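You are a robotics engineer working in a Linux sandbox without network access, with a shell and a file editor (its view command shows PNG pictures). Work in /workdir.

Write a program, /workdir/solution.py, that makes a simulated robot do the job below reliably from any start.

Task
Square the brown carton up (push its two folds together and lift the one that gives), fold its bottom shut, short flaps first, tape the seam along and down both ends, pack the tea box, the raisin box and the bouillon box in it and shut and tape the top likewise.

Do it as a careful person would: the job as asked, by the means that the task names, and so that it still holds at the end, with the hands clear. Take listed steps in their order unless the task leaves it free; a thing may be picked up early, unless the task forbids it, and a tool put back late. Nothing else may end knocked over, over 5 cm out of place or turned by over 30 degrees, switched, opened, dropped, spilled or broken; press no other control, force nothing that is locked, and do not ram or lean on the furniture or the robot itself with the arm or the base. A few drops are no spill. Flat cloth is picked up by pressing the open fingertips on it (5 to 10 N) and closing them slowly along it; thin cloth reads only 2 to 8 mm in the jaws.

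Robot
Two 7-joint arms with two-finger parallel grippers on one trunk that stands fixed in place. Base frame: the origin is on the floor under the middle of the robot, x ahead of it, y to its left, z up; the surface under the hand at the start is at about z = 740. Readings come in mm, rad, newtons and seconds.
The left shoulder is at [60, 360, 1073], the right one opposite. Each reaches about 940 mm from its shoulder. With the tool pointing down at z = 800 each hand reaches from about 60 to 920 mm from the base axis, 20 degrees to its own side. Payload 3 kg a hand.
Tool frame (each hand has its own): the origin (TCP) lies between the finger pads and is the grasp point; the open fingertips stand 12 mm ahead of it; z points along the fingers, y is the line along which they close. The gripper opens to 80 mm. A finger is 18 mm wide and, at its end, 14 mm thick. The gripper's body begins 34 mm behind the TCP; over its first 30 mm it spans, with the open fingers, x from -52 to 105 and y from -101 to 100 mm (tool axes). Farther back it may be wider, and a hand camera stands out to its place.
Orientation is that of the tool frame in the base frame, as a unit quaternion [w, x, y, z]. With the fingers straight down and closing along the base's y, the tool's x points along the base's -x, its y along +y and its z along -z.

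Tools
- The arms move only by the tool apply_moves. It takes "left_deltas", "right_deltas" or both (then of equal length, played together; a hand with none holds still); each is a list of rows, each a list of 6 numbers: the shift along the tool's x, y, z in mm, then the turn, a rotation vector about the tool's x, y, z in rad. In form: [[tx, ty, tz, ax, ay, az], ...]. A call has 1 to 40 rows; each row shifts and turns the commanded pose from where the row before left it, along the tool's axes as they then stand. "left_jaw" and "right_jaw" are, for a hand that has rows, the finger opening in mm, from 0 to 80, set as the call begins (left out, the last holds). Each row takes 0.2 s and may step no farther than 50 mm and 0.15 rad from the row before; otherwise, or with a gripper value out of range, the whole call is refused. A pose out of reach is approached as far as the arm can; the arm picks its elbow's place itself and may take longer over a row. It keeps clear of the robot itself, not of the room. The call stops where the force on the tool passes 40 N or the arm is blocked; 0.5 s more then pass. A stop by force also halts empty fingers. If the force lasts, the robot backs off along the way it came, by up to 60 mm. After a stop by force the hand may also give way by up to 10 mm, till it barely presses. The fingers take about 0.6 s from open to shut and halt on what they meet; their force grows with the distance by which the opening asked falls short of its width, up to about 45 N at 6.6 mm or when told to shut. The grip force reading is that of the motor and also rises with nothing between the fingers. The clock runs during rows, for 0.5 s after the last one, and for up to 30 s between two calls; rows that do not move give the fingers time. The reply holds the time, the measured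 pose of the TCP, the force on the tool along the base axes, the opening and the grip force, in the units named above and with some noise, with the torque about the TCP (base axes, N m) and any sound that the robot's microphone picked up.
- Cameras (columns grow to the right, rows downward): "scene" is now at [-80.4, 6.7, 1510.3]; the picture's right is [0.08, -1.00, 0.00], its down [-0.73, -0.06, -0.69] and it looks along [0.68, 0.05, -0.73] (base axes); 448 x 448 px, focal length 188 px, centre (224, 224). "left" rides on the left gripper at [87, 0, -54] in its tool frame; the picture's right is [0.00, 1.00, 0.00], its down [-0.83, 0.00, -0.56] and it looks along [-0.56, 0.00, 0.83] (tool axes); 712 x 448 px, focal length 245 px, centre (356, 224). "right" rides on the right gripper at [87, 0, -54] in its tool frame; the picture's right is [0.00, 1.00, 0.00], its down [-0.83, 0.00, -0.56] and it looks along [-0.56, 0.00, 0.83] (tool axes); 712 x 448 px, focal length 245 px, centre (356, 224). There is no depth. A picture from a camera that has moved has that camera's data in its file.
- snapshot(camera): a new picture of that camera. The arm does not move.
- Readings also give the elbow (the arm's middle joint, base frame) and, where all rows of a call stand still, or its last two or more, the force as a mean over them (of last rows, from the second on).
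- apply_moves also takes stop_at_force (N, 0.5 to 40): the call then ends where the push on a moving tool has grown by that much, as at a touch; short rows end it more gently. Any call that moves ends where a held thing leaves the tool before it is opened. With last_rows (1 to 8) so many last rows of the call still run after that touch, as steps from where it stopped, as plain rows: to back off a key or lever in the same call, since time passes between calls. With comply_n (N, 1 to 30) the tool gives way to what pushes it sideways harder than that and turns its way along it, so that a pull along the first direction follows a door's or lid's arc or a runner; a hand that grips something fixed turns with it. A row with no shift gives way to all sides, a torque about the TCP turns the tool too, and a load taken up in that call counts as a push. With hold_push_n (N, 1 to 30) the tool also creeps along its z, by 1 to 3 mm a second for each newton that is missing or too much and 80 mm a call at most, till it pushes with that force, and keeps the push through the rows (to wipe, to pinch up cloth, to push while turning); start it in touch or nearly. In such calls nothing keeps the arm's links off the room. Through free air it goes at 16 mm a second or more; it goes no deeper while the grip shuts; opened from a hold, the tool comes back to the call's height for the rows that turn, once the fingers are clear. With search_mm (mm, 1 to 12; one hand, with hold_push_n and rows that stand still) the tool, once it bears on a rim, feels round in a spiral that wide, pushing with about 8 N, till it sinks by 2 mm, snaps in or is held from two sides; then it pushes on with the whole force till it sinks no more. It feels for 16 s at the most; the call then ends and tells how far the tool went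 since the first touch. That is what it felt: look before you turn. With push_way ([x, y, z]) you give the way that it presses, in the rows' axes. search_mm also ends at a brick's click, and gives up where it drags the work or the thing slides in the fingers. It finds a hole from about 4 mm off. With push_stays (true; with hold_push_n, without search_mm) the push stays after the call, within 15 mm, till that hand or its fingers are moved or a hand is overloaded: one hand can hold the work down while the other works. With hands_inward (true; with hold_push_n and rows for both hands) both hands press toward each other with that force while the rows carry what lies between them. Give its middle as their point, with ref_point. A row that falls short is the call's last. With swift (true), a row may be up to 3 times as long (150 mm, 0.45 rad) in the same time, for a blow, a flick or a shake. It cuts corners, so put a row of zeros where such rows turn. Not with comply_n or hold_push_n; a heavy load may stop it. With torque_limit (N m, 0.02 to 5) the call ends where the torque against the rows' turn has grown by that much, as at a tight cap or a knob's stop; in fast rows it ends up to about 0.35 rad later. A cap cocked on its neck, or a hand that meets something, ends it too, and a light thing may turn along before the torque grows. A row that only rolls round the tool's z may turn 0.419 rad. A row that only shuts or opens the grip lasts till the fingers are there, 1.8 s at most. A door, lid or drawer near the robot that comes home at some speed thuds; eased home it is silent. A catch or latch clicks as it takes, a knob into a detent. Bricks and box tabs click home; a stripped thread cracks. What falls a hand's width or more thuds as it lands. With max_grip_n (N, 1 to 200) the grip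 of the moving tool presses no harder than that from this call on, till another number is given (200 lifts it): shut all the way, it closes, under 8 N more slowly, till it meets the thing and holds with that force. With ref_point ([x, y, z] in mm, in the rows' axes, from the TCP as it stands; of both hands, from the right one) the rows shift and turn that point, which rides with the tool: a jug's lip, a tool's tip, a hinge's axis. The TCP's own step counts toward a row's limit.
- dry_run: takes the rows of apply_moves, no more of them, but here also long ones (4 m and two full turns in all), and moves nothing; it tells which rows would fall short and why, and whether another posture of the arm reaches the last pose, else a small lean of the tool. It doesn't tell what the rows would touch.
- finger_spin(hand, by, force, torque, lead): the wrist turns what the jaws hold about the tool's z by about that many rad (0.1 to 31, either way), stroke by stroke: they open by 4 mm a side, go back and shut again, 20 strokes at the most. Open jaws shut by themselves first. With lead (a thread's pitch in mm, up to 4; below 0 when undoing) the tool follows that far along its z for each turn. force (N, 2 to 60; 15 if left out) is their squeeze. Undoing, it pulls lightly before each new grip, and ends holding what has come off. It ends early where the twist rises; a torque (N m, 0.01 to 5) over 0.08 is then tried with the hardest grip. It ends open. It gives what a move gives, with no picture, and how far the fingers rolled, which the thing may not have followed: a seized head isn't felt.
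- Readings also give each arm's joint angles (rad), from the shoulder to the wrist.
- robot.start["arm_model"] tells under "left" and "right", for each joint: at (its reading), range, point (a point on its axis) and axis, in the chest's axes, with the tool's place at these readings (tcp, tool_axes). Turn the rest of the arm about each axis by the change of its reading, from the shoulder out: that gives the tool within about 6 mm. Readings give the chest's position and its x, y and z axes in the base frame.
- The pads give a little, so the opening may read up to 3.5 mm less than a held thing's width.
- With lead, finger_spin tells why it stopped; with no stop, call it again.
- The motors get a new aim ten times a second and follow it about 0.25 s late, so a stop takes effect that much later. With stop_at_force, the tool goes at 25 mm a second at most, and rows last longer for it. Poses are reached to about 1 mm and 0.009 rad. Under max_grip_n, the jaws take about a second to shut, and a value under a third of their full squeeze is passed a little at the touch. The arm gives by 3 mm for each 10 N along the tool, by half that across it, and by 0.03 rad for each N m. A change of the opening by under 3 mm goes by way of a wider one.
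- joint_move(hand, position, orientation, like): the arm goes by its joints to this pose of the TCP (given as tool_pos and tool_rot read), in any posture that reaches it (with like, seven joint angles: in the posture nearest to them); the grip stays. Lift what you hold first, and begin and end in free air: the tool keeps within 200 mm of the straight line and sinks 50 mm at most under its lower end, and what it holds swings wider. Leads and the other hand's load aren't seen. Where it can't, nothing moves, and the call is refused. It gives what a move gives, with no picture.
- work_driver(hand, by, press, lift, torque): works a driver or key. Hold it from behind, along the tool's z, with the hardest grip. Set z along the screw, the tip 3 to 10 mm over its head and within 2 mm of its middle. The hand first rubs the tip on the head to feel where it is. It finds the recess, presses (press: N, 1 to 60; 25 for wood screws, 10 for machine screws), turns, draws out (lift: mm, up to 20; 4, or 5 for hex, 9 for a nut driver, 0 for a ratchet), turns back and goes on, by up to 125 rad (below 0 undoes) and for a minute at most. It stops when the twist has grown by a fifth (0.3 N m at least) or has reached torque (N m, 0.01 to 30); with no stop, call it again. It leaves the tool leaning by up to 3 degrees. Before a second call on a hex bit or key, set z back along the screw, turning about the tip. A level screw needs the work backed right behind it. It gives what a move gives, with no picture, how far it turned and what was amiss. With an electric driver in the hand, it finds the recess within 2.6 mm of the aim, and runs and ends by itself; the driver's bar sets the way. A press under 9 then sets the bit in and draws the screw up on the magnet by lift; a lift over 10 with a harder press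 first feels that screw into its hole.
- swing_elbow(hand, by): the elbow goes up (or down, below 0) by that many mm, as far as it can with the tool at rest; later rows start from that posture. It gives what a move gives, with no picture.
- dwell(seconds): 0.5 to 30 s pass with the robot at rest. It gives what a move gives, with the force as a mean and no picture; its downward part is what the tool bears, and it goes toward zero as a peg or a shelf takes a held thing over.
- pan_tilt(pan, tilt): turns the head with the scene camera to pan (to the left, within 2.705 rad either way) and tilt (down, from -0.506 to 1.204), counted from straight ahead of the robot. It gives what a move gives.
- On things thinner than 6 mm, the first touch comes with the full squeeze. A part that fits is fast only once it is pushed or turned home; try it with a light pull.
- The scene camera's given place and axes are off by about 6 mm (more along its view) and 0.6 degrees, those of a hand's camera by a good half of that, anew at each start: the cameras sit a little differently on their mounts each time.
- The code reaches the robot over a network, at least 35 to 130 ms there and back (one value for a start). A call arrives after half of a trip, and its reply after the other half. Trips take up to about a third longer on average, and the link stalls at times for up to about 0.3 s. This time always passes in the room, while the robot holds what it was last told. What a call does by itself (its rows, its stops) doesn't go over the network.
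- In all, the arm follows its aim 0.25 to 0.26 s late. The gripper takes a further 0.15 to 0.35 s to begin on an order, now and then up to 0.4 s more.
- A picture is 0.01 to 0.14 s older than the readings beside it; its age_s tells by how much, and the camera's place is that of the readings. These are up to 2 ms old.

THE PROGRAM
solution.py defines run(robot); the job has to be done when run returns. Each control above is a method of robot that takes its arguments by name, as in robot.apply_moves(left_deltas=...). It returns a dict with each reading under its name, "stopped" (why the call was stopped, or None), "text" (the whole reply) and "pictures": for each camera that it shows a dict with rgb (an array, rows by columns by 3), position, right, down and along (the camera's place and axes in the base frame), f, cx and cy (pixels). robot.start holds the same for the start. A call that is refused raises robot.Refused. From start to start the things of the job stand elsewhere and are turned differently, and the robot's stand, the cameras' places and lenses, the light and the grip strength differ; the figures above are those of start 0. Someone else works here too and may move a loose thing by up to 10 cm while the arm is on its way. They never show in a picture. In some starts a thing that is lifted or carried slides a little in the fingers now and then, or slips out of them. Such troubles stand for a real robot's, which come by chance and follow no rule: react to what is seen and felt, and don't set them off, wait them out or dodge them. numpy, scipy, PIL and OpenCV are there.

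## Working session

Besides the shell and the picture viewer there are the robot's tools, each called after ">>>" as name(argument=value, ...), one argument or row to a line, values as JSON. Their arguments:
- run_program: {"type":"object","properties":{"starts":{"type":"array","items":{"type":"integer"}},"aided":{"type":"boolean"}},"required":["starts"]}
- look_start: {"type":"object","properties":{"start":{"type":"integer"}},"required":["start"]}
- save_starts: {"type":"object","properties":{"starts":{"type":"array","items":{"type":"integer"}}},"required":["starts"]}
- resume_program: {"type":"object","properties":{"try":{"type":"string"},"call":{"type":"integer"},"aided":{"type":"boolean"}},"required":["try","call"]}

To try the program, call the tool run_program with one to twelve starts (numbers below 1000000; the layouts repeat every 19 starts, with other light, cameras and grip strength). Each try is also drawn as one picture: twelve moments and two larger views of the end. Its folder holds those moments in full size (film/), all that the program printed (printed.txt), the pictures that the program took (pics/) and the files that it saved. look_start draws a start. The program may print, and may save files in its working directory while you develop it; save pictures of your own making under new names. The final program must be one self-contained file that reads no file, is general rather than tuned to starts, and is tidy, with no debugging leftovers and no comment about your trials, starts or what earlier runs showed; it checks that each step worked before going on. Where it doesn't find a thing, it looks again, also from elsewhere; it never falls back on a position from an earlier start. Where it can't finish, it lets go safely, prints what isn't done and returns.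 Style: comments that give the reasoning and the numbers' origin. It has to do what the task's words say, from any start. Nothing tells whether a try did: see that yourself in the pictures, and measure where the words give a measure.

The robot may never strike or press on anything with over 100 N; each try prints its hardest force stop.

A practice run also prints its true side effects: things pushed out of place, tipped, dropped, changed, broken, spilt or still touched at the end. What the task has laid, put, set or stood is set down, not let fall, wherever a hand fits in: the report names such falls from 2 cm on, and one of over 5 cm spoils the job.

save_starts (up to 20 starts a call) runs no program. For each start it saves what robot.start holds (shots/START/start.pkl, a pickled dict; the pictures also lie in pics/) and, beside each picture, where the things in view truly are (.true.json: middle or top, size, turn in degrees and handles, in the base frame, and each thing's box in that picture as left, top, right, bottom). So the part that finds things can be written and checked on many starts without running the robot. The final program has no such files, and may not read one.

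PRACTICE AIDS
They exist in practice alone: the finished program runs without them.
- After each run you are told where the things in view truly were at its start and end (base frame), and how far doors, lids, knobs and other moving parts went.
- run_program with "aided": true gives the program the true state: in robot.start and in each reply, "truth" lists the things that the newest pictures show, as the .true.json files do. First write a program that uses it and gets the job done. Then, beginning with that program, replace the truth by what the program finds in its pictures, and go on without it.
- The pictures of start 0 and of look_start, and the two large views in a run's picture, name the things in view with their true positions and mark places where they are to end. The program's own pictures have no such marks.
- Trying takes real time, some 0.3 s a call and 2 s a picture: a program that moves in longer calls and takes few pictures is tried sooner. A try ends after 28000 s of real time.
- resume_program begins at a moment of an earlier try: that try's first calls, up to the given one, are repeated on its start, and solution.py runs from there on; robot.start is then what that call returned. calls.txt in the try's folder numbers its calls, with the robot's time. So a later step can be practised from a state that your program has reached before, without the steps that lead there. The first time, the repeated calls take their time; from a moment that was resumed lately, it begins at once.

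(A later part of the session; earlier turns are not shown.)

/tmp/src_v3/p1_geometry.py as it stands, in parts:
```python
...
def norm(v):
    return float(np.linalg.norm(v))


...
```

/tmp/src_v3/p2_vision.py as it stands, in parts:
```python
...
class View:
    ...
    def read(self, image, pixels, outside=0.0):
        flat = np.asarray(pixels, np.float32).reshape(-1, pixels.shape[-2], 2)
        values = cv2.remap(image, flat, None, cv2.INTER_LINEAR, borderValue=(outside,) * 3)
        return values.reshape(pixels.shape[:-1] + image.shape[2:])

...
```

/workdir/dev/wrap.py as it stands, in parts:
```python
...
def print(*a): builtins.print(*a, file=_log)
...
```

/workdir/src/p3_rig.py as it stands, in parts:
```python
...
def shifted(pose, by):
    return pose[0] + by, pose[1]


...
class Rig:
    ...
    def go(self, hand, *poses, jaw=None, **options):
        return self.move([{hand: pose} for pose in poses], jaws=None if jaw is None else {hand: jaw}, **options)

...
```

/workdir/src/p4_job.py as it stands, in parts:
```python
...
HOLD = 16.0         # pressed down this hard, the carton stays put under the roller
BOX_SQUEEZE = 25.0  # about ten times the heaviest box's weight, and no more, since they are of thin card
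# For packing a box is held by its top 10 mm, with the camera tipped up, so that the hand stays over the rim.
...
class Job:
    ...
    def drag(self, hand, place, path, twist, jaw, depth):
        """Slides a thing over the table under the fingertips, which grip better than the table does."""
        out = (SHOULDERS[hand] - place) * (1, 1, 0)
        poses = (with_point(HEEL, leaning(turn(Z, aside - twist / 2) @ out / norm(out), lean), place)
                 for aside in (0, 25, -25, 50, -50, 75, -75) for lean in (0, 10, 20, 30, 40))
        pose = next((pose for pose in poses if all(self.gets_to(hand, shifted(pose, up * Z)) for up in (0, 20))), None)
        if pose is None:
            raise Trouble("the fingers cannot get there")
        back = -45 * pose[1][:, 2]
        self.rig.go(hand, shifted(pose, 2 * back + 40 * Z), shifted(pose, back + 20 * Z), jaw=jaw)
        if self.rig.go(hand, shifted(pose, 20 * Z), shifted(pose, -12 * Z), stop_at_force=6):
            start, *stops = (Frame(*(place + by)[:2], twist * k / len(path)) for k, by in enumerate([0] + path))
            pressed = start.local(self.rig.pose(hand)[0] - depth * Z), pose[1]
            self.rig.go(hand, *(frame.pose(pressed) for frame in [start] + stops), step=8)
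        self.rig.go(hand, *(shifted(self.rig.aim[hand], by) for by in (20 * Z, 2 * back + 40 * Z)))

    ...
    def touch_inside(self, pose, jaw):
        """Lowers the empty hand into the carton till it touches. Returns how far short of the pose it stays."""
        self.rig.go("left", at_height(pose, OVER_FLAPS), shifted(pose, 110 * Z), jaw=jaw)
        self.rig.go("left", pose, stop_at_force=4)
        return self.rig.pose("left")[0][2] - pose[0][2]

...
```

>>> resume_program(
  try="105_start408",
  call=37,
)

```text
start 408: the program ran to its end; ended at 66 s after 0 calls; force stops 1, the hardest at 40 N; side effects: give raisin is still touched; picture: runs/107_start408/film.png
truly, at the start (base frame, mm): tea box middle [590.0, -45.0, 760.0], turned -165.0 degrees; brown carton inside top [797.0, -231.0, 818.0], turned -172.0 degrees; raisin box middle [793.0, -64.0, 755.0], turned -75.0 degrees; bouillon box middle [754.0, 132.0, 756.0], turned 164.0 degrees; brown carton right wall middle [625.0, -301.0, 744.0], turned to 2.0 degrees (shut 90.0, open 0.0); brown carton right top flap middle [637.0, -385.0, 744.0], turned to -0.0 degrees (shut 90.0, open 0.0); brown carton back wall middle [655.0, -296.0, 751.0], turned to 178.0 degrees (shut 90.0, open 0.0); brown carton back top flap middle [668.0, -384.0, 751.0], turned to 0.0 degrees (shut 90.0, open 0.0); brown carton right bottom flap middle [613.0, -217.0, 744.0], turned to -0.0 degrees (shut 90.0, open 0.0); brown carton back bottom flap middle [642.0, -209.0, 751.0], turned to 0.0 degrees (shut 90.0, open 0.0)
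truly, at the end (base frame, mm): brown carton middle [803.0, -275.0, 742.0], turned -172.0 degrees; tea box middle [571.0, 288.0, 760.0], turned 90.0 degrees; brown carton inside top [797.0, -231.0, 818.0], turned -172.0 degrees; raisin box middle [793.0, -64.0, 755.0], turned -75.0 degrees; bouillon box middle [651.0, 305.0, 756.0], turned 90.0 degrees; brown carton front bottom flap middle [791.0, -187.0, 742.0], turned to 0.0 degrees (shut 90.0, open 0.0); brown carton left bottom flap middle [821.0, -187.0, 748.0], turned to 0.0 degrees (shut 90.0, open 0.0); brown carton back bottom flap middle [642.0, -209.0, 751.0], turned to 0.0 degrees (shut 90.0, open 0.0); brown carton left wall middle [833.0, -271.0, 748.0], turned to 2.0 degrees (shut 90.0, open 0.0); brown carton right bottom flap middle [613.0, -217.0, 744.0], turned to -0.0 degrees (shut 90.0, open 0.0); brown carton back wall middle [655.0, -296.0, 751.0], turned to 178.0 degrees (shut 90.0, open 0.0); brown carton right top flap middle [637.0, -385.0, 744.0], turned to -0.0 degrees (shut 90.0, open 0.0); brown carton back top flap middle [668.0, -384.0, 751.0], turned to 0.0 degrees (shut 90.0, open 0.0); brown carton left top flap middle [845.0, -355.0, 748.0], turned to 0.0 degrees (shut 90.0, open 0.0); brown carton front top flap middle [816.0, -363.0, 742.0], turned to 0.0 degrees (shut 90.0, open 0.0); leaflet middle [1079.0, -320.0, 873.0], turned -90.0 degrees
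truly, parts that move: brown carton right wall turns from 90 (shut) to 0 (open) degrees: 2 at the start, 2 to 2 on the way, 2 at the end; brown carton right top flap turns from 90 (shut) to 0 (open) degrees: -0 at the start, -0 to -0 on the way, -0 at the end; brown carton back wall turns from 90 (shut) to 0 (open) degrees: 178 at the start, 178 to 178 on the way, 178 at the end; brown carton back top flap turns from 90 (shut) to 0 (open) degrees: 0 at the start, 0 to 0 on the way, 0 at the end; brown carton right bottom flap turns from 90 (shut) to 0 (open) degrees: -0 at the start, -0 to -0 on the way, -0 at the end; brown carton back bottom flap turns from 90 (shut) to 0 (open) degrees: 0 at the start, 0 to 0 on the way, 0 at the end; brown carton front bottom flap turns from 90 (shut) to 0 (open) degrees: 0 at the start, 0 to 0 on the way, 0 at the end; brown carton left bottom flap turns from 90 (shut) to 0 (open) degrees: 0 at the start, 0 to 0 on the way, 0 at the end
time: 65.6
left_tool_pos: [783.3, -46.6, 784.7]
left_tool_rot: [0.169, 0.248, 0.953, -0.045]
left_wrist_force: [-0.1, 0.3, -0.5]
left_mean force: [-0.02, -0.08, 0.16]
left_moment: [0.01, 0.0, -0.01]
left_width: 30.1
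left_finger_force: 0.1
left_joint angles: [0.248, 1.227, 0.428, 1.042, -0.606, 0.62, 0.267]
left_elbow: [363.7, 248.1, 1108.8]
right_tool_pos: [577.9, -400.2, 1048.3]
right_tool_rot: [0.11, -0.533, 0.836, 0.071]
right_wrist_force: [-0.4, 0.0, 1.1]
right_mean force: [-0.23, -0.13, 0.18]
right_moment: [0.0, 0.03, 0.02]
right_width: 0.0
right_finger_force: 18.0
right_joint angles: [-0.279, -0.091, 0.133, 2.262, 0.332, 0.923, -1.477]
right_elbow: [115.7, -363.0, 1395.6]
left joints allow a turn about the tool's z of: [4.014, -2.269]
chest position: [-0.1, 0.3, 1073.0]
chest axes: [[1.0, 0.0, 0.0], [0.0, 1.0, 0.0], [0.0, 0.0, 1.0]]
head pan, tilt: [-0.185, 0.826]
stops so far: 1, the hardest at 40 N
```

```bash
cd /workdir && cp /tmp/final_v2.py solution.py && ls runs | tail -4
```

```text
105_start408
105_start409
106_start408
107_start408
```

```bash
cd /workdir && cat dev/lg.sh; cat dev/build.py | head -80; grep -h "as much as was asked" runs/10[234]_*/printed.txt | head -12 | cut -c1-330
```

```text
#!/bin/bash
# lg.sh try from to
sed -n "/^ #$2 /,/^ #$3 /p" /workdir/runs/$1/log.txt | grep -v ' pic[0-9]* \(left\|right\)$' | sed 's/(the readings are from after the stop); the commanded pose is now the measured one//; s/the force on the tool passed its limit//' | cut -c1-${4:-210}
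#!/usr/bin/env python3
# build.py final | build.py LAST [trydir stage] [+extra.py]
import sys,glob,pickle,base64
src=''.join(open(f).read()+('\n' if i<3 else '') for i,f in enumerate(sorted(glob.glob('/workdir/src/p*.py'))))
a=[x for x in sys.argv[1:] if x[0]!='+']; ex=[x[1:] for x in sys.argv[1:] if x[0]=='+']
if a[0]!='final':
    res=[]
    for m,p in [('        self.carton.state[2] = 90 + wrap(frame.yaw - 90', '        print("SLOT", round(ahead, 2), round(behind, 2), frame.yaw)\n'), ('        return vec(sorted(seam)[2]', '        print("TAPE", np.round(seam, 2).tolist(), np.round(ends, 2).tolist())\n'), ('        return blot[:, 1].mean()', '        print("AREA", box.name, 4 * len(blot), blot.mean(axis=0), math.degrees(math.atan2(2 * xy, xx - yy)) / 2)\n')]:
        assert src.count(m)==1,m; src=src.replace(m,p+m)
    for t,k in zip(a[1::2],a[2::2]):
        f=glob.glob(f'/workdir/runs/{t}*/**/state.pkl',recursive=True)[0]; st=pickle.load(open(f,'rb'))['states'][int(k)] if int(k)<100 else pickle.load(open(f.replace('state.pkl','drops.pkl'),'rb'))[int(k)]
        res.append(base64.b64encode(st)); print(f.split('/')[3],'resume at call',pickle.loads(st)[1])
    src+=open('/workdir/dev/wrap.py').read()+f'LAST={a[0]}\nRESUME={res!r}\n'+''.join(open(e).read() for e in ex)
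open('/workdir/solution.py','w').write(src); compile(src,'s','exec')
```

```bash
cd /workdir && grep -h "as much as was asked" runs/10[234]_*/log.txt | head -6 | cut -c1-400; echo; grep -c "as much as was asked" runs/102_*/log.txt | head -3; sed -n 1,80p dev/wrap.py
```

```text
runs/102_start300/log.txt:0
runs/102_start301/log.txt:0
runs/102_start302/log.txt:0


# ================= DEV HARNESS =================
import builtins, pickle, base64, sys, time, traceback, json
np.set_printoptions(precision=1, suppress=True, linewidth=200)
_log = open("log.txt", "w", buffering=1)
def print(*a): builtins.print(*a, file=_log)
def iv(v): return "(" + ",".join(str(int(round(x))) for x in v) + ")"
class Proxy:
    def __init__(s, robot, n):
        s.r, s.n, s.start, s.Refused, s.T, s.last, s.t, s.pics = robot, n, robot.start, robot.Refused, {}, {}, 0, 0
    def truth(s, r):
        t = r.get("truth"); o = ""
        for e in (t["things"] if isinstance(t, dict) else t) if t else []:
            k = e["name"]; s.T[k] = dict(e, n=s.n)
            if "now" in e: v = "".join(w[0] for w in k.split()[2:]).upper().replace("BF", "b").replace("TF", "t") + f"={round(e['now'])} "; key = round(e["now"] / 3)
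            elif k not in ("brown carton inside",):
                c = e.get('centre', e.get('top'))
                v = f"{k.split()[-1 if 'box' not in k else 0]}{iv(c)}y{e.get('yaw', 0):.0f}{'t%s' % e['tilt'] if e.get('tilt') else ''} "; key = v
            else: continue
            if s.last.get(k) != key and not k.endswith(("back wall", "right wall")): o += v
            s.last[k] = key
        return o
    def __getattr__(s, name):
        f = getattr(s.r, name)
        def call(**a):
            r = f(**a); s.n += 1; JOINTS[s.n] = {k: v for k, v in r.items() if k.endswith(("angles", "elbow", "_pos", "_rot"))}; s.t = r.get("time", s.t); tr = s.truth(r)
            fr = [x for x in traceback.extract_stack()[:-1] if x.name not in ("call", "move", "go", "shift", "grip", "<listcomp>", "look", "carry", "roll")][-1]
            o = f" #{s.n} {s.t:.0f}s {fr.name}"
            if name == "snapshot":
                s.pics += 1; o += f" pic{s.pics} {a['camera']}"
            for h in SIDES:
                F = r.get(h + "_wrist_force")
                if F is not None and (h + "_deltas" in a or norm(F) > 4.5):
                    o += f" {h[0].upper()}{iv(r[h + '_tool_pos'])}" + (f"F{iv(F)}" if norm(F) > 1.8 else "") + f"w{r[h + '_width']:.0f}"
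            if name == "joint_move": o += f" {a['hand']} {r[a['hand'] + '_joint angles']}"
            if r.get("heard"): o += f" heard={r['heard']}"
            if r.get("stopped"): o += " TOUCH" if "as much as was asked" in r["stopped"] else " STOP " + r["stopped"][:200]
            ex = [l for l in r.get("text", "").split("\n") if l and l != "taken" and not any(l.startswith(k) for k in ("stops so far", "time:", "left_", "right_", "chest", "head pan", "left joints allow", "right joints allow", "heard", "stopped")) and "as much as was asked" not in l]
            print(o + (" | " + tr if tr else "") + (" >> " + " / ".join(ex)[:300] if ex else ""))
            return r
        return call
def draw(v, things):
    im = np.clip(v.rgb, 0, 255).astype(np.uint8)[:, :, ::-1].copy()
    for t in things:
        for p in outline(v, t)[4]: cv2.circle(im, (int(round(p[0] * 4)), int(round(p[1] * 4))), 4, (255, 0, 255), -1, cv2.LINE_AA, 2)
    return im
def versus(t):
    T = PX.T
    try:
        if t.name == "carton":
            if t.state[3] > 170:
                e = T["brown carton"]; c, yaw = vec(*e["centre"]) + 75 * heading(e["yaw"]), e["yaw"]
            else:
                e = T["brown carton left wall"]; L, R = vec(*e["centre"]), vec(*T["brown carton right wall"]["centre"]); c = (L + R) / 2; yaw = T["brown carton"]["yaw"]
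                if T["brown carton right wall"]["n"] < PX.n - 2: return ""
        else:
            e = T["red tape gun" if "gun" in t.name else t.name]; c, yaw = vec(*e["centre"]), e["yaw"]
        return " err(%.1f %.1f %.1f)" % (*(t.state[:2] - c[:2]), wrap(t.state[2] - yaw, 180))
    except KeyError: return ""
_fit, _find, _q = fit, Job.find, []
def fit(*a, **k):
    q = _fit(*a, **k); _q.append(round(q, 2)); return q
def find(self, thing, views, *a, **k):
    del _q[:]; before = pickle.dumps({k: v for k, v in thing.__dict__.items()}); ok = _find(self, thing, views, *a, **k)
    print(f"  FIND#{PX.n} {thing.name} {'ok' if ok else 'NO'} q{_q} {iv(thing.state)}{getattr(thing, 'roll', '') or ''}{versus(thing)}")
    cv2.imwrite(f"f{PX.n:03d}_{thing.name.split()[0]}.jpg", np.hstack([draw(v, [thing]) for v in views[-2:]]), [1, 80])
    FINDS.append(dict(n=PX.n, pic=PX.pics, count=len(views), cls=type(thing).__name__, before=before, after=thing.state.copy(), truth=dict(PX.T), mounts={h: m.copy() for h, m in self.rig.mounts.items()}, casts=self.rig.casts, table=self.table.__dict__))
    return ok
Job.find = find
_after = after
ERR = []
_move = Rig.move
def move(self, legs, *a, **k):
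    r = _move(self, legs, *a, **k)
    if not r and legs:
        for h, p in legs[-1].items():
            if norm(self.force(h)) < 1.5: e = row(p, self.pose(h)); ERR.append((norm(e[:3]), math.degrees(norm(e[3:]))))
    return r
Rig.move = move
```

```bash
cd /workdir && grep -h -A1 "drag.*TOUCH" runs/10[234]_*/log.txt | grep -v '^--' | sed 's/ | .*//' | cut -c1-120 | awk 'NR<=70'; echo; grep -h " STOP " runs/10[234]_*/log.txt | sed 's/ | .*//' | cut -c1-170 | head -30; python3 - <<'EOF'
import re,glob,collections,numpy as np
d=collections.defaultdict(list)
for f in glob.glob('/workdir/runs/10[234]_*/log.txt'):
    for l in open(f):
        if ' TOUCH' in l:
            l=l.split('|')[0]
            name=l.split()[2]
            for h,F in re.findall(r'([LR])\([-\d,]+\)(?:F\(([-\d,]+)\))?',l):
                d[name,h].append(np.linalg.norm([float(x) for x in F.split(',')]) if F else 0)
for k,v in d.items(): print(k,len(v),np.percentile(v,[0,50,90,100]).round(1))
EOF
```

```text
 #49 86s drag R(763,-234,765)w80 TOUCH
 #50 92s drag R(656,-102,764)F(3,-4,14)w80
 #56 102s drag R(659,-98,765)F(-1,-1,2)w80 TOUCH
 #57 105s drag R(657,-98,764)F(0,-7,16)w80
 #48 82s drag R(700,-205,765)w80 TOUCH
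 #49 87s drag R(652,-99,765)F(2,-4,14)w80
 #55 96s drag R(652,-102,765)w80 TOUCH
 #56 99s drag R(650,-96,765)F(1,-4,16)w79
 #133 308s drag R(925,-132,863)w16 TOUCH
 #134 316s drag L(605,-30,938)F(0,1,5)w80 R(926,-439,858)w16
 #145 349s drag L(605,-30,940)F(0,0,4)w80 R(918,-326,813)w16 TOUCH
 #146 358s drag R(754,-467,813)F(1,0,10)w16
 #154 382s drag R(854,-524,790)F(0,1,2)w0 TOUCH
 #155 391s drag R(612,-592,790)F(3,0,8)w0
 #56 86s drag R(668,-340,765)w79 TOUCH
 #57 93s drag R(652,-100,764)F(0,-6,15)w80
 #84 151s drag L(752,340,782)F(-1,2,0)w0 TOUCH
 #85 152s drag L(748,315,782)F(0,2,4)w0
 #92 163s drag L(746,317,782)w0 TOUCH
 #93 164s drag L(773,319,782)w0
 #100 175s drag R(738,-291,765)w80 TOUCH
 #101 182s drag R(707,-100,764)F(1,-5,15)w80
 #36 67s drag L(811,-7,784)w0 TOUCH
 #37 70s drag L(749,43,785)F(1,-1,4)w0
 #55 100s drag R(761,-285,765)w80 TOUCH
 #56 106s drag R(658,-103,764)F(3,-8,19)w80
 #36 58s drag L(829,-2,785)w0 TOUCH
 #37 61s drag L(754,26,785)F(1,-1,3)w0
 #55 90s drag R(753,-339,765)w79 TOUCH
 #56 97s drag R(705,-103,765)F(0,-6,14)w80
 #62 107s drag R(704,-102,765)w80 TOUCH
 #63 110s drag R(703,-96,764)F(-1,-6,16)w79
 #48 78s drag R(662,-225,765)w80 TOUCH
 #49 83s drag R(656,-101,764)F(-1,-8,18)w80
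 #47 83s drag R(713,-188,765)w79 TOUCH
 #48 86s drag R(656,-100,764)F(3,-4,14)w80
 #54 96s drag R(656,-98,765)w80 TOUCH
 #55 99s drag R(652,-99,764)F(0,-5,14)w80
 #47 82s drag R(727,-264,765)w80 TOUCH
 #48 88s drag R(655,-101,764)F(4,-7,16)w80
 #54 98s drag R(655,-100,765)w80 TOUCH
 #55 101s drag R(650,-94,764)F(0,-6,14)w80
 #66 106s drag R(729,-269,765)w80 TOUCH
 #67 112s drag R(659,-98,764)F(1,-5,14)w80
 #36 60s drag L(880,124,795)w0 TOUCH
 #37 63s drag L(804,152,795)F(1,0,3)w0
 #58 93s drag R(668,-81,765)w80 TOUCH
 #59 95s drag R(656,-96,764)F(4,-2,14)w80
 #47 79s drag R(748,-292,765)w80 TOUCH
 #48 86s drag R(648,-103,765)F(2,-6,17)w80
 #54 96s drag R(648,-106,765)w80 TOUCH
 #55 99s drag R(647,-94,765)F(-1,-5,15)w79
 #61 110s drag R(646,-98,765)w80 TOUCH
 #62 113s drag R(646,-98,764)F(-1,-5,16)w80
 #63 124s drag R(686,-336,765)w80 TOUCH
 #64 131s drag R(654,-101,765)F(0,-6,15)w80
 #70 141s drag R(651,-96,765)w80 TOUCH
 #71 144s drag R(655,-101,764)F(-3,-9,20)w80
 #36 65s drag L(783,-46,785)w0 TOUCH
 #37 68s drag L(721,6,784)F(0,-1,2)w0
 #57 98s drag R(737,-284,765)w80 TOUCH
 #58 105s drag R(654,-100,765)F(4,-7,17)w80
 #64 115s drag R(654,-104,765)w80 TOUCH
 #65 118s drag R(652,-96,765)F(0,-5,16)w79
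 #71 127s drag R(653,-98,765)w80 TOUCH
 #72 131s drag R(652,-95,765)F(1,-5,16)w79
 #48 80s drag R(708,-252,765)F(-1,0,4)w80 TOUCH
 #49 86s drag R(653,-101,764)F(2,-5,13)w80
 #47 80s drag R(721,-225,765)w79 TOUCH
 #48 85s drag R(702,-101,764)F(1,-5,12)w80

 #38 68s lower L(650,313,803)F(1,-2,0)w0 STOP stopped in row 16 (left hand): the held thing left the tool; the commanded pose is now the measured one
 #117 239s bring_gun L(605,-29,936)F(-1,1,6)w80 R(819,-31,1055)w0 STOP stopped in row 25 (right hand): the held thing left the tool; the commanded pose is now the measure
 #190 454s bring_gun R(679,-413,879)w0 STOP stopped in row 7 (right hand): the held thing left the tool; the commanded pose is now the measured one
 #27 43s lower L(606,186,832)w26 STOP stopped in row 3 (left hand): the held thing left the tool; the commanded pose is now the measured one
 #137 261s bring_gun L(603,-35,936)F(0,1,6)w80 R(692,-471,890)w0 STOP stopped in row 8 (right hand): the held thing left the tool; the commanded pose is now the measured 
 #327 682s roll_tape R(702,-625,829)w0 STOP stopped in row 25 (right hand): the held thing left the tool; the commanded pose is now the measured one
 #328 683s roll_tape R(702,-625,829)w0 STOP stopped in row 1 (right hand): the held thing left the tool; the commanded pose is now the measured one
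 #125 252s bring_gun L(629,-29,935)F(0,2,6)w80 R(724,-258,980)w0 STOP stopped in row 17 (right hand): the held thing left the tool; the commanded pose is now the measured
 #38 61s lower L(727,288,824)w21 STOP stopped in row 10 (left hand): the held thing left the tool; the commanded pose is now the measured one
 #49 80s park L(760,185,825)w10 STOP stopped in row 3 (left hand): the held thing left the tool; the commanded pose is now the measured one
 #34 78s park L(586,31,831)w0 STOP stopped in row 2 (left hand): the held thing left the tool; the commanded pose is now the measured one
 #247 532s fetch_box L(656,278,932)w0 STOP stopped in row 6 (left hand): the held thing left the tool; the commanded pose is now the measured one
 #296 624s fetch_box L(737,292,947)w0 STOP stopped in row 6 (left hand): the held thing left the tool; the commanded pose is now the measured one
 #169 365s bring_gun R(778,-132,1088)F(-2,-2,0)w0 STOP stopped in row 6 (right hand): the held thing left the tool; the commanded pose is now the measured one
 #204 418s fetch_box L(578,388,947)w19 STOP stopped in row 6 (left hand): the held thing left the tool; the commanded pose is now the measured one
 #145 317s roll_tape R(717,-642,830)w0 STOP stopped in row 27 (right hand): the held thing left the tool; the commanded pose is now the measured one
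 #146 318s roll_tape R(717,-642,830)w0 STOP stopped in row 1 (right hand): the held thing left the tool; the commanded pose is now the measured one
 #274 591s fetch_box L(647,252,950)w15 heard=thud STOP stopped in row 3 (left hand): the held thing left the tool; the commanded pose is now the measured one
 #155 332s lower R(715,-592,801)w0 STOP stopped in row 1 (right hand): the held thing left the tool; the commanded pose is now the measured one
 #15 30s park L(664,230,824)w0 STOP stopped in row 2 (left hand): the held thing left the tool; the commanded pose is now the measured one
('lower', 'L') 105 [0.  0.  0.  6.1]
('drag', 'R') 64 [0.  0.  0.  4.1]
('stow', 'L') 99 [0.  0.  0.  2.8]
('lower', 'R') 75 [0.  2.4 3.3 5.1]
('drag', 'L') 13 [0.  0.  2.7 4. ]
('take', 'L') 15 [0.  5.  6.1 6.2]
('take', 'R') 33 [0.  0.  2.4 3.2]
```

```bash
cd /workdir && python3 - <<'EOF'
import glob
p='src/p4_job.py'
s=open(p).read()
def rep(a,b):
    global s
    assert s.count(a)==1,a
    s=s.replace(a,b)
rep("shifted(pose, -12 * Z), stop_at_force=6):","shifted(pose, -12 * Z), step=FEELING, stop_at_force=6):")
rep('self.rig.go("left", pose, stop_at_force=4)','self.rig.go("left", pose, step=FEELING, stop_at_force=4)')
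rep("BOX_SQUEEZE = 25.0","FEELING = 2.8       # the step when feeling for a top: a stop comes 0.3 s late, which then adds only about 15 N\nBOX_SQUEEZE = 25.0")
open(p,'w').write(s)
for f in sorted(glob.glob('src/p*.py')):
    t=open(f).read()
    print(f,repr(t[:12]),repr(t[-12:]))
EOF
```

```text
src/p1_geometry.py '"""Set up a ' 'ude] * Z))\n\n'
src/p2_vision.py '\n# ---------' '> 150)))])\n\n'
src/p3_rig.py '\n# ---------' '(x, y, z)))\n'
src/p4_job.py '\n# ---------' 'nd taped.")\n'
```

```bash
cd /workdir && python3 - <<'EOF'
for f in ('src/p1_geometry.py','src/p2_vision.py'):
    t=open(f).read(); open(f,'w').write(t.rstrip('\n')+'\n')
EOF
python3 dev/build.py final && cp solution.py /tmp/final_v3.py && diff /tmp/final_v2.py solution.py; awk 'length>120' solution.py
```

```text
259d258
< 
519d517
< 
713a712
> FEELING = 2.8       # the step when feeling for a top: a stop comes 0.3 s late, which then adds only about 15 N
868c867
<         if self.rig.go(hand, shifted(pose, 20 * Z), shifted(pose, -12 * Z), stop_at_force=6):
---
>         if self.rig.go(hand, shifted(pose, 20 * Z), shifted(pose, -12 * Z), step=FEELING, stop_at_force=6):
1514c1513
<         self.rig.go("left", pose, stop_at_force=4)
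---
>         self.rig.go("left", pose, step=FEELING, stop_at_force=4)
```

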